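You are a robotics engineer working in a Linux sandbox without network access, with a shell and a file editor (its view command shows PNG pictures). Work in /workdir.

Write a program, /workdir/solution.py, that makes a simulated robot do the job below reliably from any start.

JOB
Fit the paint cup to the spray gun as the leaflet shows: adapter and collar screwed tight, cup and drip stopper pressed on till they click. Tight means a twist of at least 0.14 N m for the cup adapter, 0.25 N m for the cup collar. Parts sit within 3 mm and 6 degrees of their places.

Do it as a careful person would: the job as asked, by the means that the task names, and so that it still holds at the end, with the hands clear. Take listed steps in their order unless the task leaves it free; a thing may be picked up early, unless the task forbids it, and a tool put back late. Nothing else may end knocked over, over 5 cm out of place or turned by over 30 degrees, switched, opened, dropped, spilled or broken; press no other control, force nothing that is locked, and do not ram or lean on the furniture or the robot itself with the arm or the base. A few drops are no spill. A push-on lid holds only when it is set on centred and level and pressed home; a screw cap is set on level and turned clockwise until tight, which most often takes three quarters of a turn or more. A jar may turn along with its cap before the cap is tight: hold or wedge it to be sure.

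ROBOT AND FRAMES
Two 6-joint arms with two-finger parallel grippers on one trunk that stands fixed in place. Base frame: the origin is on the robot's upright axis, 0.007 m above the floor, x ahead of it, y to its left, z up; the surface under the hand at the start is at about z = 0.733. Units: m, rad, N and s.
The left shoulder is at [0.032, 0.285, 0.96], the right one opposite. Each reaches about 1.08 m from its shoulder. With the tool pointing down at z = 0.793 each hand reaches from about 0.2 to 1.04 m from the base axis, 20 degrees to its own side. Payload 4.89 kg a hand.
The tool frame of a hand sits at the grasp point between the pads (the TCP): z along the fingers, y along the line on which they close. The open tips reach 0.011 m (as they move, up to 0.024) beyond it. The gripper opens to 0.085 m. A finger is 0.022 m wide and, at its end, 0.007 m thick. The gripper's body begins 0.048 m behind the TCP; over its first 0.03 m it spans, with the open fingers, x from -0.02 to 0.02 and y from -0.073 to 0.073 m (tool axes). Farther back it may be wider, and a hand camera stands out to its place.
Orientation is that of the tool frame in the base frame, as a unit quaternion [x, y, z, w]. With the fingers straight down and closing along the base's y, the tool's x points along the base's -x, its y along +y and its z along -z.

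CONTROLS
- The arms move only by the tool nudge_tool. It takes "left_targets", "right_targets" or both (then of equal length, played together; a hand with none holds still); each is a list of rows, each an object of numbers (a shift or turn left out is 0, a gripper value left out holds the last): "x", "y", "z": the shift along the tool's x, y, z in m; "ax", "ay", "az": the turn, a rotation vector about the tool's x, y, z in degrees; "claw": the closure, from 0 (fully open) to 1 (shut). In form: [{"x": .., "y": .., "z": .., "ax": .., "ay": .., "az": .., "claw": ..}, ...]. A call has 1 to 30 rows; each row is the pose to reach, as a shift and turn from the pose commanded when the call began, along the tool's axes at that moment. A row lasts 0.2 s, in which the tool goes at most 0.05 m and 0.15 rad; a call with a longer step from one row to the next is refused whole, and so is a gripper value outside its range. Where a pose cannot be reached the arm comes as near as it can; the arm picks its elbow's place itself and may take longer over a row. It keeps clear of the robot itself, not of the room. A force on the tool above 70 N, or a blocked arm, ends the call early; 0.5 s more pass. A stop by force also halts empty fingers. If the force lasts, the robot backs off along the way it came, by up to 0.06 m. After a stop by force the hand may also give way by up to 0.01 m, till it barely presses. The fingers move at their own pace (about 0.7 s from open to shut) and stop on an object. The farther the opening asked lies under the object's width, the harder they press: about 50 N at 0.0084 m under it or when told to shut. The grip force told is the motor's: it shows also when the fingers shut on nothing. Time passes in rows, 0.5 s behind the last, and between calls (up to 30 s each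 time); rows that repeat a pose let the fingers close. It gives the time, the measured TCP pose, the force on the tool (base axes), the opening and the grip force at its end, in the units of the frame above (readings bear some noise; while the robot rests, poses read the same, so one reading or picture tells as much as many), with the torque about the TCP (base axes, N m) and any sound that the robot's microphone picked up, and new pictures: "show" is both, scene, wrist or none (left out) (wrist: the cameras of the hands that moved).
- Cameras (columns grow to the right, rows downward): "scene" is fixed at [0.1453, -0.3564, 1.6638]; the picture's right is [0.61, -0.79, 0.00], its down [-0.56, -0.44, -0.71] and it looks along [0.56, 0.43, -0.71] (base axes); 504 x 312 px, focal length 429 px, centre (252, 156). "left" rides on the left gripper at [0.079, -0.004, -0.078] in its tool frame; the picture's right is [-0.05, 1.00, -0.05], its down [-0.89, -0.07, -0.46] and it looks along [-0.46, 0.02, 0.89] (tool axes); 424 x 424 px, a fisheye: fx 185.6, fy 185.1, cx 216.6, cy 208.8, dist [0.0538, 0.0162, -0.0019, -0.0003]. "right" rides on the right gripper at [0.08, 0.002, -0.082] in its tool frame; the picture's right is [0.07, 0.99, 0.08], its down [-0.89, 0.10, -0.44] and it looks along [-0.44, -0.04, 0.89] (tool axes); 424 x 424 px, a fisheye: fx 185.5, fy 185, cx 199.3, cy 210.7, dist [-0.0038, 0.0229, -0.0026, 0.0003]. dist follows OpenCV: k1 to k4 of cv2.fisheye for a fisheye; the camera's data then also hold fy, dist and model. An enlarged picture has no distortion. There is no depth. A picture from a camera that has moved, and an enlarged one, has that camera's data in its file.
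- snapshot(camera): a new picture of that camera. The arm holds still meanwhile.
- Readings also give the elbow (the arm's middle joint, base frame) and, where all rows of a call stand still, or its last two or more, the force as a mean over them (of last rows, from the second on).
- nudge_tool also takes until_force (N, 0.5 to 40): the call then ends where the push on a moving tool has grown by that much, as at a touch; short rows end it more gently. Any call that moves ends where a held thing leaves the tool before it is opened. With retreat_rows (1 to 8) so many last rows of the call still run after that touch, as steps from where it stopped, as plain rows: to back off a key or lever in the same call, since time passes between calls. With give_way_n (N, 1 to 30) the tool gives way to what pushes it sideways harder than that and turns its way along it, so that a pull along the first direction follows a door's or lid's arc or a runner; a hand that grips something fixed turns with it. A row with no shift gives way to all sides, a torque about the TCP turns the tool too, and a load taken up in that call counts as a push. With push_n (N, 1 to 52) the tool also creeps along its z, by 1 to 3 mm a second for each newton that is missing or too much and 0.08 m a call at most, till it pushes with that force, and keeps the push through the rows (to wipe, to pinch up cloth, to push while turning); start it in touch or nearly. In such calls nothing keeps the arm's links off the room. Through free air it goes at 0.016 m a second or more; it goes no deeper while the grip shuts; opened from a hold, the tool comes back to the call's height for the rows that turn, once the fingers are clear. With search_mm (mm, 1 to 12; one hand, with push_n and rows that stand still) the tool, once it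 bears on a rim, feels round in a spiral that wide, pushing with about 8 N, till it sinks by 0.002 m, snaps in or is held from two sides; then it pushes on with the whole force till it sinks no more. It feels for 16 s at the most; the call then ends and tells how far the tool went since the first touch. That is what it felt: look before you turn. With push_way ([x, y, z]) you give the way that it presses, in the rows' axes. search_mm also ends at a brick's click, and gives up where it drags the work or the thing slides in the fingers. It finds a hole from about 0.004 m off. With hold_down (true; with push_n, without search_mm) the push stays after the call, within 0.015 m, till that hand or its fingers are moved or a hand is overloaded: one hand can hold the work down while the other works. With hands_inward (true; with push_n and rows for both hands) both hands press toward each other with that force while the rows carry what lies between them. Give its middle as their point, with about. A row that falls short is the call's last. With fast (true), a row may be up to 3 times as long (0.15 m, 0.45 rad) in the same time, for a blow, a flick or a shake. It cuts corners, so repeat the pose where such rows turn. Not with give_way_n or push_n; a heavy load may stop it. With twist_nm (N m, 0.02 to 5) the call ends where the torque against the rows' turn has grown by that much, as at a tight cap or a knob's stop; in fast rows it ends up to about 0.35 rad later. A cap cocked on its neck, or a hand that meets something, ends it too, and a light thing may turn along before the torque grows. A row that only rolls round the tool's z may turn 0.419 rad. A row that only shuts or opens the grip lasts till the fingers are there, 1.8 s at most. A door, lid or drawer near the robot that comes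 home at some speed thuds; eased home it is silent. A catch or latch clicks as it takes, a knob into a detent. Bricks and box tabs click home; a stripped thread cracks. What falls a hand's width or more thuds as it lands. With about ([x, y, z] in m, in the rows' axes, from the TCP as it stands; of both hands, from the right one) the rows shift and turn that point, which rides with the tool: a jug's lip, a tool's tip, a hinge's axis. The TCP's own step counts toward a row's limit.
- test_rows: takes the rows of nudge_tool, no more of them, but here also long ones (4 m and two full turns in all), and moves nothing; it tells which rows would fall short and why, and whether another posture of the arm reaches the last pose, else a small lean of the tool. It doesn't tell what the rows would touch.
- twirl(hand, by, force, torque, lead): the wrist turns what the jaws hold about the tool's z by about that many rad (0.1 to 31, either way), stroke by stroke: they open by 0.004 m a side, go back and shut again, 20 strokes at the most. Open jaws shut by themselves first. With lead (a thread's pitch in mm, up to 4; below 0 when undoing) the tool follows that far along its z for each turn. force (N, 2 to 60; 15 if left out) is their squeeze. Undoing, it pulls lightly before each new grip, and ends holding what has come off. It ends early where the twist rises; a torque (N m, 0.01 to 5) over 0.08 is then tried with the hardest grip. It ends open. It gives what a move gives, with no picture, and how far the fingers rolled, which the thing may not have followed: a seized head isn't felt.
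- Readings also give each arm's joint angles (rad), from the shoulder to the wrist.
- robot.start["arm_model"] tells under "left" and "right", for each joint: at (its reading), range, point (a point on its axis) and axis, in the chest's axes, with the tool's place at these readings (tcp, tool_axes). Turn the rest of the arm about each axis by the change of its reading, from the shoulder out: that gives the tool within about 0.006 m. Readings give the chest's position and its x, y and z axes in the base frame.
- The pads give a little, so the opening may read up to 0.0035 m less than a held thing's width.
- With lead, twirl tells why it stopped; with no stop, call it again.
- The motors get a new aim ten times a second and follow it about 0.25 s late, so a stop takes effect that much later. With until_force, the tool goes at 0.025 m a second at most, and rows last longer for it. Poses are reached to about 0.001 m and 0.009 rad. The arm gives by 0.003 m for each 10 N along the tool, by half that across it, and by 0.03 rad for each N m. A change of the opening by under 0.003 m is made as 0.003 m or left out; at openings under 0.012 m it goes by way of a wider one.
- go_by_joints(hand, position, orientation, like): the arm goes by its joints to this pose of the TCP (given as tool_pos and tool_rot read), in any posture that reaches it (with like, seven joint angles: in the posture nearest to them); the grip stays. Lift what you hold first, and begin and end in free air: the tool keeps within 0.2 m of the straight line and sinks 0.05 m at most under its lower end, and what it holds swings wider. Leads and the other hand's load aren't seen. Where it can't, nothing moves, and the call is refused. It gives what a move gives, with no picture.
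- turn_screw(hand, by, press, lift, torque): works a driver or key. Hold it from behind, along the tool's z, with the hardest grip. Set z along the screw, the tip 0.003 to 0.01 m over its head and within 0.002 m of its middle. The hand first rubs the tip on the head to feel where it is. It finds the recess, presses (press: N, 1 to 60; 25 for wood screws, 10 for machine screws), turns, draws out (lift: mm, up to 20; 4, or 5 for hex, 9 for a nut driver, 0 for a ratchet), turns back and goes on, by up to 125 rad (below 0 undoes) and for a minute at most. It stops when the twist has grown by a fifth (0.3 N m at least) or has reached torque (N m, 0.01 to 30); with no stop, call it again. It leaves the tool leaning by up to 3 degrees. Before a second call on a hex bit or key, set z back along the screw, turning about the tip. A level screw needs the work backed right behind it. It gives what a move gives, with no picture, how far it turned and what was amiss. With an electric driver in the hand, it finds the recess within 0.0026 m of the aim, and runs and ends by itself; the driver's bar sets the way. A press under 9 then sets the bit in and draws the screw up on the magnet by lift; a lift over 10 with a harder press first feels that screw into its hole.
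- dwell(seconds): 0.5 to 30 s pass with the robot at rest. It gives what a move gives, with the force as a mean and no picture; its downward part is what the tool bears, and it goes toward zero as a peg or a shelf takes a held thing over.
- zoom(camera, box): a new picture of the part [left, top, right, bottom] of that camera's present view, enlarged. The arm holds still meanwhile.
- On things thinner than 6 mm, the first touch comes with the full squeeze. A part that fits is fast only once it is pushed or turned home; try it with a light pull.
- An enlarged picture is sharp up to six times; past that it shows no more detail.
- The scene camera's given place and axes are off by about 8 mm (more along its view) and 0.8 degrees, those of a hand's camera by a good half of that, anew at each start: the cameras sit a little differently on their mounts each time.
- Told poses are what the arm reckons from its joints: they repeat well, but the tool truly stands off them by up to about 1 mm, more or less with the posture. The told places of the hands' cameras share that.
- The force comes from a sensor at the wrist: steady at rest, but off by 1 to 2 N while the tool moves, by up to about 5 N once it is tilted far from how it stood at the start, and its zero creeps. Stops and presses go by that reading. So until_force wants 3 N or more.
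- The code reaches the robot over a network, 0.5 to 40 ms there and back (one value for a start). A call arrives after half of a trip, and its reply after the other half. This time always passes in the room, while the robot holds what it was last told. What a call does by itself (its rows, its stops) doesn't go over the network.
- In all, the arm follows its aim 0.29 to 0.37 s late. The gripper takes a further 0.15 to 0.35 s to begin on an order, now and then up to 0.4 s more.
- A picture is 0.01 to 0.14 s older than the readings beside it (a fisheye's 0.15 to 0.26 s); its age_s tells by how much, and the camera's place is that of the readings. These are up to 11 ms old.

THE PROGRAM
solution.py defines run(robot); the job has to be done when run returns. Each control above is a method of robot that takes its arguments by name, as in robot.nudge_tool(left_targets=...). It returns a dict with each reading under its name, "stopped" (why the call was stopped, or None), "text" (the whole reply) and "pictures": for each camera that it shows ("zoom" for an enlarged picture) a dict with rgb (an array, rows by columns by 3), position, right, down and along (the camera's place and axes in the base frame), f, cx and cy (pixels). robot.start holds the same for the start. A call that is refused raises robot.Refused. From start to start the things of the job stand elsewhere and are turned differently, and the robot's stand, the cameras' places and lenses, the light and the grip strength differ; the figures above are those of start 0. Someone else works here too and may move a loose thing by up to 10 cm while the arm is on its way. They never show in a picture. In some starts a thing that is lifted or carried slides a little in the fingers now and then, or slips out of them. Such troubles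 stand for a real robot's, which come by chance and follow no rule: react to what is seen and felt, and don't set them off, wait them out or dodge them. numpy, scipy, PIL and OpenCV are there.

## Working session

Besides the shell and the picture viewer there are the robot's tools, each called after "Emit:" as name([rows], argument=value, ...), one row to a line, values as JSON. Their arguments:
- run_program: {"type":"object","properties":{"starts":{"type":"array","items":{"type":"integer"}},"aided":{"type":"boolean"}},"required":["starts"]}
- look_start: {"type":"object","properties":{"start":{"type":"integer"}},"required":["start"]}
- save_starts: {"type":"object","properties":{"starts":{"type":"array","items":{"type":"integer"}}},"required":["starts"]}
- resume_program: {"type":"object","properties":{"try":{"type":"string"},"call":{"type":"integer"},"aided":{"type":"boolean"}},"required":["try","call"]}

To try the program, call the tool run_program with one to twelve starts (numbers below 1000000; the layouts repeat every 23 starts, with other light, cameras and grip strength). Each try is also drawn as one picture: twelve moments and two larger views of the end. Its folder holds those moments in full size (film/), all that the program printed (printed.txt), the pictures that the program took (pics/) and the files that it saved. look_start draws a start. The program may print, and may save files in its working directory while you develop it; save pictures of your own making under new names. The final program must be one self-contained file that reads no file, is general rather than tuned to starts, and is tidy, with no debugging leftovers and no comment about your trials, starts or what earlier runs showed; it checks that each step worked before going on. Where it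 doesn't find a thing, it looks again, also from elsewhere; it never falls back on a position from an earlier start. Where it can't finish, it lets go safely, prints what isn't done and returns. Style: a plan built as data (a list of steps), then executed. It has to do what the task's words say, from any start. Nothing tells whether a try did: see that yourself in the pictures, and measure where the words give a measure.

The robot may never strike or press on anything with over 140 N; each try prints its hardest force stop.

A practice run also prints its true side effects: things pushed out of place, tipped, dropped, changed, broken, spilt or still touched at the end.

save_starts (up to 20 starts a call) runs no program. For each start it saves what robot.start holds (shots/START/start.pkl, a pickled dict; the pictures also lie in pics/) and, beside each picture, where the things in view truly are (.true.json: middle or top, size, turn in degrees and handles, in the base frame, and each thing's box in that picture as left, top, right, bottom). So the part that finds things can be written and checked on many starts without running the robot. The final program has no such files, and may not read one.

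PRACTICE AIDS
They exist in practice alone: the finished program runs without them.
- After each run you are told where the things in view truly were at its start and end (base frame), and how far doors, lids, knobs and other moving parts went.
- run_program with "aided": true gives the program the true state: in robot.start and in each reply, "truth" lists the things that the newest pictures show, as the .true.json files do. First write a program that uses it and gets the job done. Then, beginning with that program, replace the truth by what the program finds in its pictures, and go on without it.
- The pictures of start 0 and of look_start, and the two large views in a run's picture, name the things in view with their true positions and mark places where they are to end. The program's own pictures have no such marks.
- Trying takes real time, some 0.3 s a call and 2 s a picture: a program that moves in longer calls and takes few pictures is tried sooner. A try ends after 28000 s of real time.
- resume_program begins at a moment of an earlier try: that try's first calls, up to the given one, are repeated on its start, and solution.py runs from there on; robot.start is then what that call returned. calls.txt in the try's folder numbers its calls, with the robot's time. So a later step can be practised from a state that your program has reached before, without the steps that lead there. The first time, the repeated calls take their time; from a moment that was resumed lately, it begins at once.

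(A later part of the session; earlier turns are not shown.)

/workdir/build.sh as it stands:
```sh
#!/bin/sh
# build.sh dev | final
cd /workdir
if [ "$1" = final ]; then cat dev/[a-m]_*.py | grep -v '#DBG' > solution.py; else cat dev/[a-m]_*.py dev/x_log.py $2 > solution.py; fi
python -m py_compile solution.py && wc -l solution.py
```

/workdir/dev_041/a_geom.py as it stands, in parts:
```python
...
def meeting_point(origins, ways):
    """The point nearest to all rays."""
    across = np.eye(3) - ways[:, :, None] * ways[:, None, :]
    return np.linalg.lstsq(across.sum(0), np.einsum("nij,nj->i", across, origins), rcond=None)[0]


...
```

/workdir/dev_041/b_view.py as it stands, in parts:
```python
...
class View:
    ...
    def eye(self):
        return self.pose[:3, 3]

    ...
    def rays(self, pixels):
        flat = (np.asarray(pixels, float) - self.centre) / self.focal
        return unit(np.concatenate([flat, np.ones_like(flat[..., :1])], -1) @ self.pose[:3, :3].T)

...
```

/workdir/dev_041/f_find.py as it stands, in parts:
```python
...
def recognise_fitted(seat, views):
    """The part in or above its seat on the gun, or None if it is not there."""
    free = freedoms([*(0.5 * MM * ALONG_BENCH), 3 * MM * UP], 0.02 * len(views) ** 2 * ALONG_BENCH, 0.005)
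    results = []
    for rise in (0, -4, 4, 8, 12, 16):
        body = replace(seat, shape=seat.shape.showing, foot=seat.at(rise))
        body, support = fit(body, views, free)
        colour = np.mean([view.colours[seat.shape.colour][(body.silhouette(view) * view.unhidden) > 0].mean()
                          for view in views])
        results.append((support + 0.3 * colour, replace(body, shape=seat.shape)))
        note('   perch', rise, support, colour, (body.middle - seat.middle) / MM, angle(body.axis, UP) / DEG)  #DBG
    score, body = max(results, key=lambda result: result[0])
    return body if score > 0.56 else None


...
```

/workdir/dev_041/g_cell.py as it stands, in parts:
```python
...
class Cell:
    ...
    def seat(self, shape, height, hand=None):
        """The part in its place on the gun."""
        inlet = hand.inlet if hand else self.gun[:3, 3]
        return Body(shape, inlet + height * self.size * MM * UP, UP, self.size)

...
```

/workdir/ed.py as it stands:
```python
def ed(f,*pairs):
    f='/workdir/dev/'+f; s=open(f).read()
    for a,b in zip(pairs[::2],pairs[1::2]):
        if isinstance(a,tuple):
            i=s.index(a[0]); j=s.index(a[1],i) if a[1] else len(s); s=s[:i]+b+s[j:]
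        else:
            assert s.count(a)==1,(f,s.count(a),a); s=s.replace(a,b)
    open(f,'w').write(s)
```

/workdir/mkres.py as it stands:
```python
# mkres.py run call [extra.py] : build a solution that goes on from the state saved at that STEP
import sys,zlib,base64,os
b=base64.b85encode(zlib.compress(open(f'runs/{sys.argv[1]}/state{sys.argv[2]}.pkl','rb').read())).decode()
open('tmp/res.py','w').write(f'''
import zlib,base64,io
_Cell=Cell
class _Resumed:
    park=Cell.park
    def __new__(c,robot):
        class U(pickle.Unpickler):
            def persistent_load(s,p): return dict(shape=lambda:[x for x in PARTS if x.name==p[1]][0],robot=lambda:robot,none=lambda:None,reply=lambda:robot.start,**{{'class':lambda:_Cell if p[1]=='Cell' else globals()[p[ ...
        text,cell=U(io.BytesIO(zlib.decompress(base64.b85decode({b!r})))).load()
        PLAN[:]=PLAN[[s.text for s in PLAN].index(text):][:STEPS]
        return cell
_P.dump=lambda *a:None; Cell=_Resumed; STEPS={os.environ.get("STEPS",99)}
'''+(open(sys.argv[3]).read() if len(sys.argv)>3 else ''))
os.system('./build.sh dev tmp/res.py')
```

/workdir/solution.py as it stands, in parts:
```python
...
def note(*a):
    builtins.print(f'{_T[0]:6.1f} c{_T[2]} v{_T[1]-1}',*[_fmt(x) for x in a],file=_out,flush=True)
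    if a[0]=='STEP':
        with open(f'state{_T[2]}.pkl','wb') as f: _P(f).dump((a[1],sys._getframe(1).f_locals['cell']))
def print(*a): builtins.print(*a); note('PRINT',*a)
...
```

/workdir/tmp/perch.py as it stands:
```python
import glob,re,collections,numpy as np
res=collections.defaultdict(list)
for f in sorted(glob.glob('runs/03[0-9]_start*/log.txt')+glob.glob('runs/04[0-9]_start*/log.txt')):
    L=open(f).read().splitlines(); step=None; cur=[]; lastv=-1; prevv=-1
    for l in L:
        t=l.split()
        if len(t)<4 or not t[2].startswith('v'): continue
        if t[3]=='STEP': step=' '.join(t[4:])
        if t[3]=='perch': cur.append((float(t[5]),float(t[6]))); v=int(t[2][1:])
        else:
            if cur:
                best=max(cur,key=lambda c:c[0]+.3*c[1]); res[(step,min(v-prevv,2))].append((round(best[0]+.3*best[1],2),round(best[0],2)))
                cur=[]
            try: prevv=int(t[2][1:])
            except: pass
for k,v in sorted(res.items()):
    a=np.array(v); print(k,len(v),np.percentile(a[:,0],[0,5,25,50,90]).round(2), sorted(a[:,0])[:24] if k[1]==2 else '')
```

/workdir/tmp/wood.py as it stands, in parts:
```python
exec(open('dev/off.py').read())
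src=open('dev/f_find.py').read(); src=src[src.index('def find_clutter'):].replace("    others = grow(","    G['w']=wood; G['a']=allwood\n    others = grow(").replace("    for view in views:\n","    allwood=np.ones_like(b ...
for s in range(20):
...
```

```bash
cd /workdir; sed -i "s/sorted(a\[:,0\])\[:24\] if k\[1\]==2 else ''/sorted(a[a[:,0]>0.45,0]) if k[1]==2 else sorted(a[:,0])[:5]/; s#glob.glob('runs/03#glob.glob('runs/02[0-9]_start*/log.txt')+glob.glob('runs/03#" tmp/perch.py; python3 tmp/perch.py | sed 's/np.float64//g' | tr -d '()' | cut -c1-420; sed -n 1,85p dev/off.py | head -60; cat tmp/rec.py
```

```text
'press the cup on till it clicks', 1 74 [0.65 0.76 0.96 1.04 1.16] [0.65, 0.7, 0.74, 0.74, 0.77]
'press the drip stopper in till it clicks', 1 54 [0.88 1.08 1.24 1.27 1.29] [0.88, 1.05, 1.07, 1.08, 1.13]
'put the lid on', 1 60 [0.71 1.14 1.26 1.28 1.29] [0.71, 1.07, 1.07, 1.14, 1.15]
'put the lid on', 2 79 [0.16 0.2  0.28 0.38 1.09] [0.48, 0.49, 0.51, 0.55, 0.55, 0.57, 0.58, 0.85, 0.89, 0.95, 0.99, 1.0, 1.03, 1.06, 1.06, 1.07, 1.07, 1.09, 1.09, 1.17, 1.21, 1.21, 1.24, 1.25, 1.27, 1.28]
'put the sieve into the cup', 1 70 [0.77 0.83 1.08 1.18 1.22] [0.77, 0.78, 0.8, 0.83, 0.83]
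'put the sieve into the cup', 2 47 [0.1  0.12 0.15 0.16 0.22] [1.16]
'put the strainer into the inlet', 1 81 [0.92 1.1  1.19 1.28 1.3 ] [0.92, 1.03, 1.04, 1.07, 1.1]
'put the strainer into the inlet', 2 22 [0.02 0.02 0.04 0.11 0.15] []
'screw the adapter tight', 1 76 [0.57 0.61 0.64 0.68 0.74] [0.57, 0.57, 0.59, 0.6, 0.61]
'screw the adapter tight', 2 2 [0.67 0.67 0.68 0.68 0.7 ] [0.67, 0.7]
'screw the collar tight', 1 60 [0.69 0.73 0.88 0.94 1.08] [0.69, 0.71, 0.73, 0.73, 0.74]
'set the adapter on the inlet', 1 76 [0.5  0.73 0.78 0.82 0.88] [0.5, 0.65, 0.7, 0.72, 0.73]
'set the adapter on the inlet', 2 54 [0.34 0.36 0.39 0.6  1.25] [0.58, 0.62, 0.75, 0.77, 0.86, 0.89, 1.09, 1.13, 1.15, 1.18, 1.18, 1.19, 1.19, 1.21, 1.21, 1.22, 1.23, 1.23, 1.25, 1.25, 1.25, 1.25, 1.25, 1.27, 1.28, 1.28, 1.28, 1.29]
'set the collar on the cup', 1 58 [0.69 0.77 0.85 0.92 1.03] [0.69, 0.73, 0.75, 0.77, 0.79]
'set the collar on the cup', 2 54 [0.14 0.17 0.39 0.45 1.21] [0.46, 0.46, 0.47, 0.49, 0.5, 0.5, 0.5, 0.5, 0.5, 0.51, 0.51, 0.51, 0.51, 0.52, 0.85, 0.92, 1.1, 1.26, 1.27, 1.27, 1.27, 1.27, 1.28]
'set the cup on the adapter', 1 57 [0.31 0.5  0.59 0.64 1.16] [0.31, 0.42, 0.48, 0.5, 0.5]
'set the cup on the adapter', 2 58 [0.07 0.11 0.16 0.25 1.11] [0.89, 0.91, 0.96, 0.99, 0.99, 1.0, 1.0, 1.01, 1.02, 1.04, 1.05, 1.06, 1.06, 1.06, 1.06, 1.07, 1.07, 1.08, 1.09, 1.09, 1.1, 1.13, 1.13, 1.14, 1.18, 1.18, 1.22]
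'set the drip stopper into the lid', 1 54 [0.   0.71 0.82 0.9  1.09] [0.0, 0.64, 0.68, 0.72, 0.73]
'set the drip stopper into the lid', 2 27 [0.   0.03 0.06 0.07 0.1 ] [1.19]
import pickle,glob,sys,os,time,json
sys.path.insert(0,'/workdir')
from mont import mont
VERB=[False]
def note(*a):
    if VERB[0]: print(*[_fmt(x) for x in a])
def note_reply(h): pass
def truth_of(*a): return ''
def _att(p):
    x=np.cross(p[:3,1],-UP); h=math.atan2(x[1],x[0])
    return f'(h {h/DEG%360:.0f} lean {math.atan2(p[:3,2]@level(h),-p[2,2])/DEG:.0f} roll {math.asin(p[2,1])/DEG:.0f})'
for _f in sorted(glob.glob('/workdir/dev/[a-m]_*.py')): exec(compile(open(_f).read(),_f,'exec'))
np.set_printoptions(precision=4,suppress=True,linewidth=200)
def _fmt(a):
    if isinstance(a,Body): return f'<{a.shape.name.split()[1]} {(a.foot*1000).round(1)} ax {a.axis.round(3)} x{a.size:.3f}>'
    if isinstance(a,(float,np.floating)): return f'{a:.4g}'
    if isinstance(a,(list,tuple)): return '['+', '.join(_fmt(x) for x in a)+']'
    return str(a)
SH={s.name:s for s in PARTS+(INLET,)}
def unplain(b): return None if b is None else Body(SH[b[0]],*b[1:])
def load(run):
    f=open(f'/workdir/runs/{run}/views.pkl','rb'); V=[]; F=[]; cams={}
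    while True:
        try: d=pickle.load(f)
        except Exception: break
        if d['kind']=='view':
            c=cams.setdefault(d['hand'],Camera.__new__(Camera)); c.__dict__.update(d['camera'])
            v=View(d['picture'],c,d['gap'],norm(d['point']-d['picture']['position'])); v.tag=d['tag']; v.hand=d['hand']; v.point=d['point']; v.load=unplain(d['load']); v.number=len(V); v.time=d['time']; v.truth=d.get('truth'); V.append(v)
        else: F.append(d)
    for h,c in cams.items():
        if getattr(c,'bench_colour',None) is None: c.bench_colour=np.median([v.rgb for v in V if v.hand==h][:12:2],axis=(0,1,2))
    cor=pickle.load(open('/workdir/tmp/cor0.9.pkl','rb'))
    for h,c in cams.items(): c.correction=cor.get((run,h),c.correction)
    return cams,V,F
def truth(s):
    T={}
    for f in glob.glob(f'/workdir/shots/{s%23}/pics/*.true.json'):
        j=json.load(open(f)); j=j if isinstance(j,list) else j.get('things',j)
        for t in j: T[t['name']]=t
    return T
def draw(v,b,im=None,col=(0,255,255),k=1):
    if im is None: im=cv2.resize((255*(np.clip(v.rgb,0,255)[...,::-1]/255.)**0.7).astype(np.uint8),None,fx=k,fy=k,interpolation=cv2.INTER_CUBIC)
    if b is None: return im
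    for P,N in (contour(v,b),bore_rim(v,b)):
        for p in v.project(P): cv2.circle(im,tuple(np.round(np.clip((p+.5)*k-.5,-9999,9999)*8).astype(int)),6,col,-1,cv2.LINE_AA,3)
    return im
def true_bodies(s,z):
    T=truth(s); B={}; k=SIZES.get(s%23,1)
    for sh in PARTS:
        if sh.name not in T: continue
        t=T[sh.name]; c=np.array(t['centre'])
        if t['tilt']<45: B[sh]=Body(sh,np.r_[c[:2],z],UP,k)
        else:
            ax=level(t['yaw']*DEG); B[sh]=Body(sh,np.r_[c[:2],z+sh.radius*k*MM]-ax*sh.height*k*MM/2,ax,k)
    return B
SIZES={s:max(truth(s)['paint cup']['size'])/.0751 for s in range(19) if 'paint cup' in truth(s)}
def bench_of(run): return np.mean([float(l.split(' z ')[1].split()[0]) for l in open(f'/workdir/runs/{run}/log.txt') if ' cal ' in l][1::2])
def state(run,call=None):
    if call is None: call=max(int(f.split('state')[-1][:-4]) for f in glob.glob(f'/workdir/runs/{run}/state*.pkl'))
    s=int(run.split('start')[1]); f=f'/workdir/shots/{s}/start.pkl'
exec(open('dev/off.py').read())
log=[]
def note(*a): log.append(a)
def mkview(d):
    c=Camera.__new__(Camera); c.__dict__.update(d['camera']); v=View(d['picture'],c,d['gap'],norm(d['point']-d['picture']['position'])); v.truth=d.get('truth'); v.point=d['point']; return v
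if __name__=='__main__':
  R={}; T={}
  for run in sys.argv[1].split(','):
   for e in pickle.load(open(f'tmp/pairs{run}.pkl','rb')):
    if len(sys.argv)>2 and not any(n in e['name'].split()[1] for n in sys.argv[2:]): continue
    V=[mkview(d) for d in e['views']]; log.clear(); t0=time.time(); r=recognise(Body(SH[e["name"]],V[0].point-UP*SH[e["name"]].height*e["size"]*MM/2,UP,e["size"]),V,e["bench"]); T.setdefault(e['name'],[]).append(time.time()-t0)
    t=(V[0].truth or {}).get(e['name']); log.sort(key=lambda a:-a[1]); ident=f"[{e['run'][:3]}_{e['run'][9:]}:{e['n'][0]}]"
    there=t and norm(np.array(t['centre'])-V[0].point)<.02
    key=(e['name'].split()[1],'+' if there else '-' if t else '?')
    if not log:
        if there: R.setdefault(key,[]).append('none'+ident)
        continue
    b=log[0][3]; second=max([a[1] for a in log if angle(a[3].axis,b.axis)>.3],default=0)
    err=norm(np.array(t['centre'])-b.middle) if t else 0
    if t and not there and err<.003: key=(key[0],'+edge')
    bad=there and (err>.003 or abs(t['tilt']-angle(b.axis,UP)/DEG)>10)
    R.setdefault(key,[]).append(f'{log[0][1]*100:.0f}/{second*100:.0f}'+(f'!{err/MM:.0f}' if bad else '')+(ident if bad or (there and log[0][1]<.85) or (key[1]=='-' and log[0][1]>.6) else ''))
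  for k,r in sorted(R.items()): print(*k,*r)
  print({k:round(np.mean(v),1) for k,v in T.items()})
```

```bash
cd /workdir; python3 - <<'E'
from ed import ed
ed('f_find.py','''    return body if score > 0.56 else None
''','''    return body if score > (0.56 if seat.shape.colour == "steel" else 0.7) else None  # steel shows weakly on the gun
''')
E
cat tmp/drop.py; STEPS=1 python3 mkres.py 041_start79 381
```

```text
# stress test: open the fingers somewhere on the way, once for some of the parts
_follow=Hand.follow; _dropped=set(); _rng=[]
def _dropping(self,poses,gap=None):
    if not _rng: _rng.append(np.random.default_rng(int(abs(self.pose[0,3])*1e6)+SEED))
    if self.load and self.load.shape not in _dropped and sys._getframe(1).f_code.co_name=='travel':
        _dropped.add(self.load.shape)
        if _rng[0].random()<SHARE:
            k=int((len(poses)-3)*_rng[0].random()); _nt=self.robot.nudge_tool; n=[0]; shape=self.load.shape
            class R:
                def nudge_tool(s,**kw):
                    rows=kw[self.name+'_targets']
                    for r in rows:
                        if n[0]>=k: r['claw']=float(np.interp(self.load.width+0.006,*OPENINGS))
                        n[0]+=1
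                    return _nt(**kw)
            robot,self.robot=self.robot,R()
            try: _follow(self,poses[:k+6],gap)
            finally: self.robot=robot; note('DROP',shape.name,k,len(poses),self.held)
            self.set_gap(0.0); raise Setback('dropped for the test')
    return _follow(self,poses,gap)
Hand.follow=_dropping; SHARE=0.12; SEED=4
2034 solution.py
```

Emit:
resume_program(try="041_start79", call=381, aided=true)

```text
start 79: the program ran to its end; ended at 843 s after 64 calls; force stops 0; side effects: none; picture: runs/043_start79/film.png
truly, at the start (base frame, m): inlet strainer middle [0.869, -0.218, 0.754], turned -116.0 degrees; cup sieve middle [0.687, -0.456, 0.75], turned 47.0 degrees; cup lid middle [0.773, -0.351, 0.754], turned 7.0 degrees; cup adapter middle [0.967, -0.216, 0.752], turned 151.0 degrees; paint cup middle [0.817, -0.148, 0.764], turned -109.0 degrees; cup collar middle [0.79, -0.456, 0.751], turned 58.0 degrees; drip stopper middle [0.826, 0.0, 0.746], turned 3.0 degrees
truly, at the end (base frame, m): cup sieve middle [0.895, -0.313, 0.961], turned 58.0 degrees; cup lid middle [0.895, -0.313, 0.982], turned 30.0 degrees; cup adapter middle [0.895, -0.313, 0.88], turned 8.0 degrees; paint cup middle [0.895, -0.313, 0.923], turned 165.0 degrees; cup collar middle [0.79, -0.456, 0.751], turned 58.0 degrees; drip stopper middle [0.826, 0.0, 0.746], turned 3.0 degrees
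Setback: the right hand did not get there: stopped in row 12 (right hand): the held thing left the tool
Done: the cup is fitted.
```

```bash
cd /workdir; cat dev/a_geom.py dev/b_view.py
```

```text
"""Fit the paint cup to the spray gun. PLAN, near the end, lists the steps; run() carries them out."""
import functools
import itertools
import math
from dataclasses import dataclass, replace

import cv2
import numpy as np
from scipy.optimize import differential_evolution, least_squares
from scipy.spatial import cKDTree
from scipy.spatial.distance import cdist
from scipy.spatial.transform import Rotation

MM = 0.001
DEG = math.pi / 180
UP = np.array([0.0, 0.0, 1.0])


class Setback(Exception):
    """A step did not work this time; it may be tried again."""


# ---------------------------------------------------------------- geometry

def norm(v):
    return np.linalg.norm(v, axis=-1)


def unit(v):
    v = np.asarray(v, float)
    return v / (norm(v)[..., None] + 1e-12)


def level(heading):
    return np.array([math.cos(heading), math.sin(heading), 0.0])


def angle(a, b):
    return math.acos(np.clip(unit(a) @ unit(b), -1, 1))


def rotation(vector):
    return Rotation.from_rotvec(vector).as_matrix()


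def frame(axes=np.eye(3), origin=(0, 0, 0)):
    pose = np.eye(4)
    pose[:3, :3], pose[:3, 3] = axes, origin
    return pose


def inverse(pose):
    return frame(pose[:3, :3].T, -pose[:3, :3].T @ pose[:3, 3])


def apply(pose, points):
    return np.asarray(points) @ pose[:3, :3].T + pose[:3, 3]


def shifted(pose, shift):
    return frame(pose[:3, :3], pose[:3, 3] + shift)


def turned(pose, vector, about):
    turn = rotation(vector)
    return frame(turn, about - turn @ about) @ pose


def turn_between(a, b):
    return Rotation.from_matrix(a[:3, :3].T @ b[:3, :3]).as_rotvec()


def axis_frame(origin, axis):
    """A frame with z along the axis and y level."""
    z = unit(axis)
    y = unit(np.cross(UP, z)) if abs(z[2]) < 0.98 else unit(np.cross(z, [1.0, 0, 0]))
    return frame(np.column_stack([np.cross(y, z), y, z]), origin)


def attitude(heading, lean):
    """Tool axes with the camera toward `heading` and the fingers leaning that way from straight down."""
    out = level(heading)
    x, z = math.cos(lean) * out + math.sin(lean) * UP, math.sin(lean) * out - math.cos(lean) * UP
    return np.column_stack([x, np.cross(z, x), z])


def straight(a, b, step, turn_step=0.12):
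    """Evenly spaced poses after a, up to b."""
    turn, shift = turn_between(a, b), b[:3, 3] - a[:3, 3]
    count = max(1, math.ceil(norm(shift) / step), math.ceil(norm(turn) / turn_step))
    return [frame(a[:3, :3] @ rotation(turn * t), a[:3, 3] + shift * t) for t in np.arange(1, count + 1) / count]


def meeting_point(origins, ways):
    """The point nearest to all rays."""
    across = np.eye(3) - ways[:, :, None] * ways[:, None, :]
    return np.linalg.lstsq(across.sum(0), np.einsum("nij,nj->i", across, origins), rcond=None)[0]


class Arm:
    """Closed-form kinematics of one arm, with the elbow up and the wrist as at the start."""

    def __init__(self, start, name):
        model = start["arm_model"][name]
        point, axis = np.array(model["point"]), np.array(model["axis"])
        self.side = 1 if name == "left" else -1
        self.base = point[0] + start["chest position"]
        self.upper = norm(np.cross(point[3] - point[1], axis[1]))
        self.fore = norm(np.cross(point[4] - point[3], axis[1]))
        self.offset = (point[5] - point[0]) @ axis[1]
        self.link = abs((point[6] - point[5]) @ axis[5])
        self.tool = abs((model["tcp"] - point[5]) @ axis[6])
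        self.low, self.high = np.array(model["range"])[[0, 1, 3, 4, 5, 6]].T + [[0.04], [-0.04]]
        self.low[2], self.low[4], self.high[4] = 0.2, 0.4, math.pi - 0.4  # clear of singular postures

    def bearing(self, point):
        return math.atan2(point[1] - self.base[1], point[0] - self.base[0])

    def chain(self, q):
        """The tool's pose, and the corners of the arm from the elbow to the wrist."""
        out = level(-self.side * q[0])
        across = np.array([-out[1], out[0], 0])
        elbow = self.base + self.upper * (math.sin(q[1]) * out + math.cos(q[1]) * UP)
        first = elbow + self.fore * (math.sin(q[1] + q[2]) * out + math.cos(q[1] + q[2]) * UP)
        second = first + self.offset * across
        pitch = q[1] + q[2] - q[3]
        link = math.cos(pitch) * out - math.sin(pitch) * UP
        under = -math.sin(pitch) * out - math.cos(pitch) * UP
        wrist = second + self.link * link
        z = math.sin(q[4]) * under - self.side * math.cos(q[4]) * across
        aside = math.sin(q[4]) * across + self.side * math.cos(q[4]) * under
        cos, sin = math.cos(q[5]), -self.side * math.sin(q[5])
        axes = np.column_stack([sin * aside - cos * link, cos * aside + sin * link, z])
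        return frame(axes, wrist + self.tool * z), np.array([elbow, first, second, wrist])

    def joints(self, pose):
        """The joint angles for a tool pose, or None if it is out of reach."""
        x, z = pose[:3, 0], pose[:3, 2]
        wrist = pose[:3, 3] - self.tool * z - self.base
        radius = math.hypot(wrist[0], wrist[1])
        if radius < 0.25:
            return None
        heading = math.atan2(wrist[1], wrist[0]) - math.asin(self.offset / radius)
        out = level(heading)
        across = np.array([-out[1], out[0], 0])
        bend = math.acos(max(-1, min(1, -self.side * (z @ across))))
        pitch = math.atan2(-z @ out, -z[2])
        link = math.cos(pitch) * out - math.sin(pitch) * UP
        under = -math.sin(pitch) * out - math.cos(pitch) * UP
        first = wrist - self.link * link
        far, high = first @ out, first[2]
        cos = (far ** 2 + high ** 2 - self.upper ** 2 - self.fore ** 2) / (2 * self.upper * self.fore)
        if abs(cos) > 1:
            return None
        elbow = math.acos(cos)
        lift = math.atan2(far, high) - math.atan2(self.fore * math.sin(elbow), self.upper + self.fore * cos)
        aside = math.sin(bend) * across + self.side * math.cos(bend) * under
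        roll = -self.side * math.atan2(x @ aside, -x @ link)
        q = np.array([-self.side * heading, lift, elbow, lift + elbow - pitch, bend, roll])
        return q if self.slack(q) >= 0 else None

    def slack(self, q):
        return min((q - self.low).min(), (self.high - q).min())


# ---------------------------------------------------------------- pictures

def tip_reach(gap):
    """How far the finger tips stand beyond the TCP; they swing on parallel links."""
    return math.sqrt(0.05715 ** 2 - (gap / 2 - 0.005) ** 2) - 0.0329


def gripper_blocks(gap):
    """Corner points of convex blocks that cover the gripper, in the tool frame."""
    tip, half = tip_reach(gap), gap / 2
    outlines = [(0.011, [(y, z) for y in (half, half + 0.0075) for z in (tip - 0.002, tip - 0.038)]),
                (0.007, [(half, tip), (half + 0.008, tip), (half + 0.015, tip - 0.016), (half + 0.02, tip - 0.04),
                         (half, tip - 0.04)]),
                (0.02, [(half + 0.002, tip - 0.04), (half + 0.034, tip - 0.04), (0.075, -0.07), (0.007, -0.09)])]
    blocks = [np.array([(x, side * y, z) for y, z in outline for x in (-width, width)])
              for width, outline in outlines for side in (-1, 1)]
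    body = [(x * s, y, z) for x, z in ((0.018, -0.052), (0.038, -0.074), (0.038, -0.09)) for s in (-1, 1)
            for y in (-0.04, 0.04)]
    return blocks + [np.array(body)]


def sample(image, pixels):
    pixels = np.asarray(pixels, np.float32)
    return cv2.remap(image, pixels[..., 0], pixels[..., 1], cv2.INTER_LINEAR)


def fill_hull(mask, pixels, value):
    hull = cv2.convexHull(np.round(np.clip(pixels, -5000, 5000) * 8).astype(np.int32))
    cv2.fillConvexPoly(mask, hull, value, shift=3)


def grow(mask, pixels):
    """Widen a mask, or narrow it if `pixels` is negative."""
    disc = cv2.getStructuringElement(cv2.MORPH_ELLIPSE, (2 * abs(int(pixels)) + 1,) * 2)
    return (cv2.dilate if pixels > 0 else cv2.erode)(mask.astype(np.uint8), disc) > 0


def filled(mask):
    mask = mask.astype(np.uint8)
    return cv2.drawContours(mask, cv2.findContours(mask, cv2.RETR_EXTERNAL, cv2.CHAIN_APPROX_SIMPLE)[0], -1, 1, -1)


def told_pose(picture):
    axes = np.column_stack([picture["right"], picture["down"], picture["along"]])
    return frame(Rotation.from_matrix(axes).as_matrix(), picture["position"])


class Camera:
    """A hand's fisheye camera: its lens, its told mount and the correction found for that mount."""

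    def __init__(self, picture, tool):
        self.focal = np.array([picture["f"], picture["fy"]])
        self.centre = np.array([picture["cx"], picture["cy"]])
        self.dist = picture["dist"]
        self.size = picture["rgb"].shape[0]
        self.told_mount = inverse(tool) @ told_pose(picture)
        self.correction = np.eye(4)
        self.bench_colour, self.calibrated = None, False

    @property
    def mount(self):
        return self.told_mount @ self.correction

    def box(self, point, radius):
        """The box in the fisheye picture round a ball given in the tool frame."""
        point = apply(inverse(self.mount), point)
        off = math.atan2(norm(point[:2]), point[2])
        bent = off * (1 + sum(k * off ** (2 * i + 2) for i, k in enumerate(self.dist)))
        half = max(self.size / 14, self.focal[0] * math.atan2(radius, norm(point)))
        middle = np.clip(self.centre + self.focal * bent * unit(point[:2]), half, self.size - half)
        return [float(v) for v in (*(middle - half), *(middle + half))]


class View:
    """An enlarged, distortion-free picture from a hand's camera."""

    def __init__(self, picture, camera, gap, distance):
        self.camera, self.gap, self.distance, self.told = camera, gap, distance, told_pose(picture)
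        self.focal, self.centre = picture["f"], np.array([picture["cx"], picture["cy"]]) - 0.5
        self.rgb = cv2.GaussianBlur(np.asarray(picture["rgb"], np.float32), (0, 0), 0.8)
        self.tool = self.told @ inverse(camera.told_mount)

    @property
    def pose(self):
        return self.told @ self.camera.correction

    @property
    def eye(self):
        return self.pose[:3, 3]

    def project(self, points):
        local = apply(inverse(self.pose), points)
        return self.centre + self.focal * local[..., :2] / np.maximum(local[..., 2:], 0.002)

    def rays(self, pixels):
        flat = (np.asarray(pixels, float) - self.centre) / self.focal
        return unit(np.concatenate([flat, np.ones_like(flat[..., :1])], -1) @ self.pose[:3, :3].T)

    def at_height(self, pixels, height):
        ways = self.rays(pixels)
        return self.eye + ways * (height - self.eye[2]) / np.minimum(ways[..., 2:], -0.01)

    def pixels_per_metre(self, point):
        return self.focal / max(apply(inverse(self.pose), point)[2], 0.01)

    def unhidden(self):
        """1 where the picture is not covered by the gripper."""
        mask = np.zeros(self.rgb.shape[:2], np.uint8)
        for block in gripper_blocks(self.gap):
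            fill_hull(mask, self.project(apply(self.tool, block)), 1)
        return (~grow(mask, 5)).astype(np.float32)

    def colours(self):
        """A mask for each colour that matters, judged against the bench's grey."""
        rgb = self.rgb / self.camera.bench_colour
        rgb /= min(np.percentile(np.r_[rgb[rgb > 0.75], 1], 30), 1.2)
        red, green, blue = np.moveaxis(rgb, -1, 0)
        grey = rgb.mean(-1)
        plain = np.ptp(rgb, axis=-1) < 0.2 * grey + 0.06
        scale, log = min(MM * self.focal / self.distance, 6), np.log(grey + 0.1)
        detail = abs(cv2.GaussianBlur(log, (0, 0), 0.3 * scale) - cv2.GaussianBlur(log, (0, 0), 1.5 * scale))
        glinting = cv2.GaussianBlur(np.minimum(detail, 0.08), (0, 0), 1.5 * scale) > 0.028
        masks = {"yellow": (np.minimum(red, green) > 1.8 * blue + 0.05) & (green > 0.65 * red),
                 "red": red > 1.9 * np.maximum(green, blue) + 0.05,
                 "green": green > 1.2 * np.maximum(red, blue) + 0.015,
                 "blue": blue > 1.5 * np.maximum(red, green) + 0.05,
                 "white": plain & (grey > 1.25),
                 "black": plain & (grey < 0.45),
                 "steel": plain & (glinting | (grey < 0.6))}
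        masks = {name: filled(mask) for name, mask in masks.items()}
        masks["steel"] = grow(grow(masks["steel"] & plain, -1 - 4 * scale), 1 + 3 * scale)
        masks["bench"] = plain & (grey > 0.55) & (grey < 1.3)
        warmth = cv2.GaussianBlur((red - blue) / (grey + 0.01), (0, 0), 1.5)
        masks["bare"] = masks["bench"] & (grey < 1.17) & (warmth < 0.035)
        masks["wood"] = warmth > 0.28
        return {name: mask.astype(np.float32) for name, mask in masks.items()}

    def share_shown(self, points):
        return sample(self.unhidden, [self.project(points).reshape(-1, 2)]).mean()

    def from_above(self, grid):
        """The picture laid onto a grid of points, and where that is valid."""
        pixels = self.project(grid)
        return sample(self.rgb, pixels), sample(self.unhidden, pixels) > 0.99


def plane_grid(middle, half_sides, step):
    x, y = (np.arange(-half, half, step) for half in half_sides)
    return middle + np.stack([*np.meshgrid(x, y), np.zeros((len(y), len(x)))], -1)


# ---------------------------------------------------------------- calibration

def bench_texture(view, grid):
    """The scuffs of the bare bench as seen from above, and where the bench is bare."""
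    rgb, valid = view.from_above(grid)
    log = np.log(cv2.GaussianBlur(rgb, (0, 0), 1.3) + 5)
    log -= np.median(log[valid], axis=0)
    grey = log.mean(-1)
    bare = grow(valid & (abs(grey) < 0.4) & (np.ptp(log, axis=-1) < 0.25), -8).astype(np.float32)
    smooth = cv2.GaussianBlur(grey * bare, (0, 0), 6) / (cv2.GaussianBlur(bare, (0, 0), 6) + 1e-3)
    return (grey - smooth) * bare, bare


def peak_offset(before, at, after):
    return 0.5 * (after - before) / np.maximum(2 * at - before - after, 1e-9)


def track_marks(views, spot, search):
    """Pixels (mark, view, 2) of the bench's marks round a spot; NaN where a mark was not found."""
    half = 22
    grid = plane_grid(spot, (0.16, 0.16), 0.6 * MM)
    maps = [bench_texture(view, grid) for view in views]
    tracks = []
    for first in range(0, len(views), 2):
        texture, bare = maps[first]
        allowed = np.zeros(bare.shape, np.uint8)
        edge = half + search + 1
        allowed[edge:-edge, edge:-edge] = grow(bare, -half)[edge:-edge, edge:-edge]
        corners = cv2.goodFeaturesToTrack(texture, 40, 0.01, 18, mask=allowed, blockSize=21)
        for x, y in [] if corners is None else corners[:, 0].astype(int):
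            patch = texture[y - half:y + half + 1, x - half:x + half + 1]
            track = np.full((len(views), 2), np.nan)
            for i, (other, other_bare) in enumerate(maps):
                score = cv2.matchTemplate(other[y - edge + 1:y + edge, x - edge + 1:x + edge], patch,
                                          cv2.TM_CCOEFF_NORMED)
                _, best, _, (u, v) = cv2.minMaxLoc(score)
                if best > 0.65 and 0 < min(u, v) and max(u, v) < 2 * search and other_bare[y, x]:
                    fine = [peak_offset(*score[v, u - 1:u + 2]), peak_offset(*score[v - 1:v + 2, u]), 0]
                    track[i] = views[i].project(grid[y + v - search, x + u - search] + 0.6 * MM * np.array(fine))
            if np.isfinite(track[:, 0]).sum() >= 3:
                tracks.append(track)
    return np.array(tracks)


def find_edges(image, pixels, normals, reach):
    """Along each normal, the offset at which the image falls most steeply, and that fall."""
    stride = max(1.0, reach / 12)
    offsets = stride * np.arange(-math.ceil(reach / stride) - 2, math.ceil(reach / stride) + 3)
    along = normals[:, ::-1] * [1, -1]
    lines = np.mean([sample(image, (pixels + k * along)[:, None] + normals[:, None] * offsets[:, None])
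                     for k in (-1.5, 0, 1.5)], axis=0)
    fall = lines[:, :-2] - lines[:, 2:]
    best = 1 + np.argmax(fall[:, 1:-1] * (1 - 0.5 * (offsets[2:-2] / offsets[-1]) ** 2), axis=1)
    before, at, after = (fall[np.arange(len(best)), best + k] for k in (-1, 0, 1))
    return offsets[best + 1] + stride * np.clip(peak_offset(before, at, after), -1, 1), at


def image_normals(view, points, tangents):
    along = unit(view.project(points + 0.2 * MM * tangents) - view.project(points))
    return along[:, ::-1] * [1, -1]


def pad_edges(view, side):
    """Points on the edges of one open finger's pad (base frame), with the pixels and normals where they show."""
    tip, face = 0.011, view.gap / 2
    rows = [((x, face, tip), (1, 0, 0), (0, 0, 1)) for x in np.linspace(-0.006, 0.006, 12)]
    for z in tip - np.linspace(0.008, 0.032, 10):  # a point, the edge's way, and the way to its brighter side
        rows += [((-0.011, face, z), (0, 0, 1), (-1, 0, 0)), ((0.011, face + 0.00145, z), (0, 0, 1), (0, 1, 0))]
    points, tangents, brighter = np.moveaxis(np.array(rows) * [1, side, 1] @ view.tool[:3, :3].T, 1, 0)
    points = points + view.tool[:3, 3]
    normals = image_normals(view, points, tangents)
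    normals *= np.sign(((view.project(points + MM * brighter) - view.project(points)) * normals).sum(1))[:, None]
    grey = view.rgb.mean(-1)
    log = np.log(cv2.GaussianBlur(grey, (0, 0), 1.5) + 4)
    shifts = np.mgrid[-14:14:0.7, -14:14:0.7, -30:30:1.5].reshape(3, -1).T * MM @ view.pose[:3, :3].T
    scores = []
    for some in np.array_split(shifts, 8):
        pixels = view.project(points + some[:, None])
        dark, bright = sample(log, pixels - 3 * normals), sample(log, pixels + 3 * normals)
        scores.append((np.clip(bright - dark, -0.6, 0.6) * (np.minimum(dark, bright) > 1.3)).mean(1))
    return points, normals, shifts, np.concatenate(scores)


def measure_pads(view):
    """Find both pads in a view of the open fingers: their edge points, with pixels and normals."""
    sides = [pad_edges(view, side) for side in (-1, 1)]
    points, normals = (np.concatenate([side[i] for side in sides]) for i in (0, 1))
    score = (sides[0][3] + sides[1][3]) / 2
    pixels = view.project(points + sides[0][2][np.argmax(score)])
    offsets, fall = find_edges(-view.rgb.mean(-1), pixels, normals, 4)
    note('   pad score', score.max(), (fall > 4).mean())  #DBG
    return [a[fall > 4] for a in (points, pixels + offsets[:, None] * normals, normals)]


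def calibrate(camera, views, pad_views, spot):
    """Correct the camera's mount so that it sees the pads in place and all views agree on the bench's marks.

    Gives the bench's height."""
    spot, guess = np.array(spot), np.zeros(6)
    camera.bench_colour = np.median([view.rgb for view in views], axis=(0, 1, 2))
    pads = [(view, *measure_pads(view)) for view in pad_views]

    def pad_misses(values):
        camera.correction = frame(rotation(values[:3] * 0.006), values[3:] * 0.006)
        misses = [((view.project(points) - pixels) * normals).sum(1) for view, points, pixels, normals in pads]
        return np.r_[np.concatenate(misses) / 0.25, values]

    guess = least_squares(pad_misses, guess, loss="soft_l1").x
    note('   pads', (guess[:3]*.006/DEG).round(2), (guess[3:]*6).round(2), np.median(abs(pad_misses(guess)))*.25)  #DBG
    for search in (40, 8):
        tracks = track_marks(views, spot, search)
        if len(tracks) < 8:
            raise Setback("too few marks on the bench to calibrate a camera")
        found = np.isfinite(tracks[..., 0])
        tracks = np.nan_to_num(tracks)

        def intersect():
            eyes = np.array([view.eye for view in views])
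            ways = np.stack([view.rays(tracks[:, i]) for i, view in enumerate(views)], 1)
            across = (np.eye(3) - ways[..., None] * ways[..., None, :]) * found[..., None, None]
            marks = np.linalg.solve(across.sum(1), (across @ eyes[..., None]).sum(1))[..., 0]
            return marks, (across @ unit(marks[:, None] - eyes)[..., None])[..., 0] / 0.0015

        guess = least_squares(lambda v: np.r_[pad_misses(v), intersect()[1][found].ravel()], guess, loss="soft_l1").x
        pad_misses(guess)
        marks, misses = intersect()
        good = norm(misses).max(1) < 2.5
        if good.sum() < 6:
            raise Setback("the views of the bench do not agree")
        spot[2] = np.median(marks[good, 2])
        note('   cal', len(tracks), good.sum(), found.sum(0), 'med', round(np.median(norm(misses)[found])*.5,3), (guess[:3]*.006/DEG).round(2), (guess[3:]*6).round(2), 'z', spot[2].round(5), np.std(marks[good,2]).round(5), np.median(abs(pad_misses(guess)))*.25)  #DBG
    return spot[2]
```

```bash
cd /workdir; grep -v -E "rival|perch|twist|stroke|trimmed|candidate" runs/043_start79/log.txt | cut -c1-200 | head -30; ./build.sh final; python3 - <<'E'
import ast,re,collections
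s=open('/workdir/solution.py').read(); t=ast.parse(s)
names=collections.Counter(re.findall(r'[A-Za-z_][A-Za-z_0-9]*',s))
for n in ast.walk(t):
    if isinstance(n,(ast.FunctionDef,ast.ClassDef)) and names[n.name]<2: print('unused def',n.name)
    if isinstance(n,ast.FunctionDef):
        loads={x.id for x in ast.walk(n) if isinstance(x,ast.Name) and isinstance(x.ctx,ast.Load)}
        for x in ast.walk(n):
            if isinstance(x,ast.Name) and isinstance(x.ctx,ast.Store) and x.id not in loads and x.id!='_': print('unused var',n.name,x.id)
        for a in n.args.args:
            if a.arg not in loads and a.arg not in('self','_'): print('unused arg',n.name,a.arg)
    if isinstance(n,ast.Attribute) and isinstance(n.ctx,ast.Store) and len(re.findall(r'\.'+n.attr+r'\b',s))<2: print('unused attr',n.attr)
for n in t.body:
    if isinstance(n,ast.Assign):
        for x in ast.walk(n.targets[0]):
            if isinstance(x,ast.Name) and names[x.id]<2: print('unused const',x.id)
print(max(map(len,s.splitlines())), 'note(' in s, 'truth' in s, 'open(' in s)
E
```

```text
   0.0 c0 v-1 STEP put the lid on
 724.1 c4 v1 located <lid [ 895.  -313.6  989.2] ax [ 0.185  0.238 -0.954] x1.078> (true [ 0.1 -0.2 -1. ] tilt 162/162)
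 724.1 c4 v1   seat [ 2.4379  3.3612 -7.7734] 162.5 (true [ 2.5  3.2 -8.8] tilt 162/0)
 724.1 c4 v1 carry 14.78 right Grip(width=41.8, low=1.7, high=7.9, floor=-inf, ceiling=7.1) pick (h 260 lean 30 roll -8) place (h 343 lean 13 roll 29) <lid [ 740.3 -183.5  774.6] ax [-0.644 -0.224 -0.
 735.9 c6 v2   there 0.9851 [-0.1644 -0.1124  0.    ] 
 738.8 c8 v3   there 0.5556 [0.0904 0.2467 0.    ] 
 742.4 c10 v3    route [0.2, 0.2] [0.0304 0.0419] [ 89 -31  32] [ 85 -27  32] [ 76 -18  13] [ 75 -18  10]
 745.5 c11 v3   ! heard: thud
 745.5 c11 v3   ! stopped in row 12 (right hand): the held thing left the tool; the commanded pose is now the measured one
 745.5 c11 v3 PRINT Setback: the right hand did not get there: stopped in row 12 (right hand): the held thing left the tool
 749.0 c13 v3 STEP put the lid on
 791.5 c41 v19 loose <lid [ 722.5 -131.4  737.6] ax [0. 0. 1.] x1.080> <collar [ 790.1 -455.7  763.9] ax [ 0.  0. -1.] x1.080> <stopper [836.7   0.5 745.7] ax [-1.  0.  0.] x1.080>
 803.7 c45 v21 located <lid [ 721.8 -132.   737. ] ax [0. 0. 1.] x1.081> 
 803.7 c45 v21   seat [-173.6584  181.1297 -228.7991] 0.0001146 
 811.7 c49 v23   seat [-0.3305  0.1516  0.5909] 0.9038 
 811.7 c49 v23 carry 1.249 right None pick (h 267 lean 0 roll 0) place (h 255 lean 0 roll 0) seat <lid [ 0.   0.  34.3] ax [ 0.  0. -1.] x1.081>
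 818.2 c51 v24   there 1 [0.1111 0.0728 0.    ] 
 821.2 c53 v25   there 0.9637 [-0.1505 -0.2349  0.    ] 
 824.8 c55 v25    route [0.2, 0.2] [0.024  0.0396] [ 72 -13   8] [ 82 -19  11] [ 86 -23  34] [ 90 -31  31]
 829.2 c57 v26   load 0.7032 [-0.0197 -0.6885 -1.9956] 0.9671 0.7032 prior  seen 
 833.4 c59 v26   at [-0.3533  0.0589  0.6852] proud 0.6852
 833.4 c59 v26   at [-0.3533  0.0589  0.6852] proud 0.6852
 836.8 c62 v27   seat [ 0.0696  0.5325 -0.1078] 0.07886 
 843.1 c64 v27 PRINT Done: the cup is fitted.
 843.1 c64 v27 cpu 18.64
1929 solution.py
unused def meeting_point
unused var scan score
unused var scan score
unused var scan score
120 False False False
```

```bash
cd /workdir; python3 - <<'E'
from ed import ed
ed('a_geom.py','''def meeting_point(origins, ways):
    """The point nearest to all rays."""
    across = np.eye(3) - ways[:, :, None] * ways[:, None, :]
    return np.linalg.lstsq(across.sum(0), np.einsum("nij,nj->i", across, origins), rcond=None)[0]


''','')
E
./build.sh final; cp -r dev dev_044
```

```text
1923 solution.py
```

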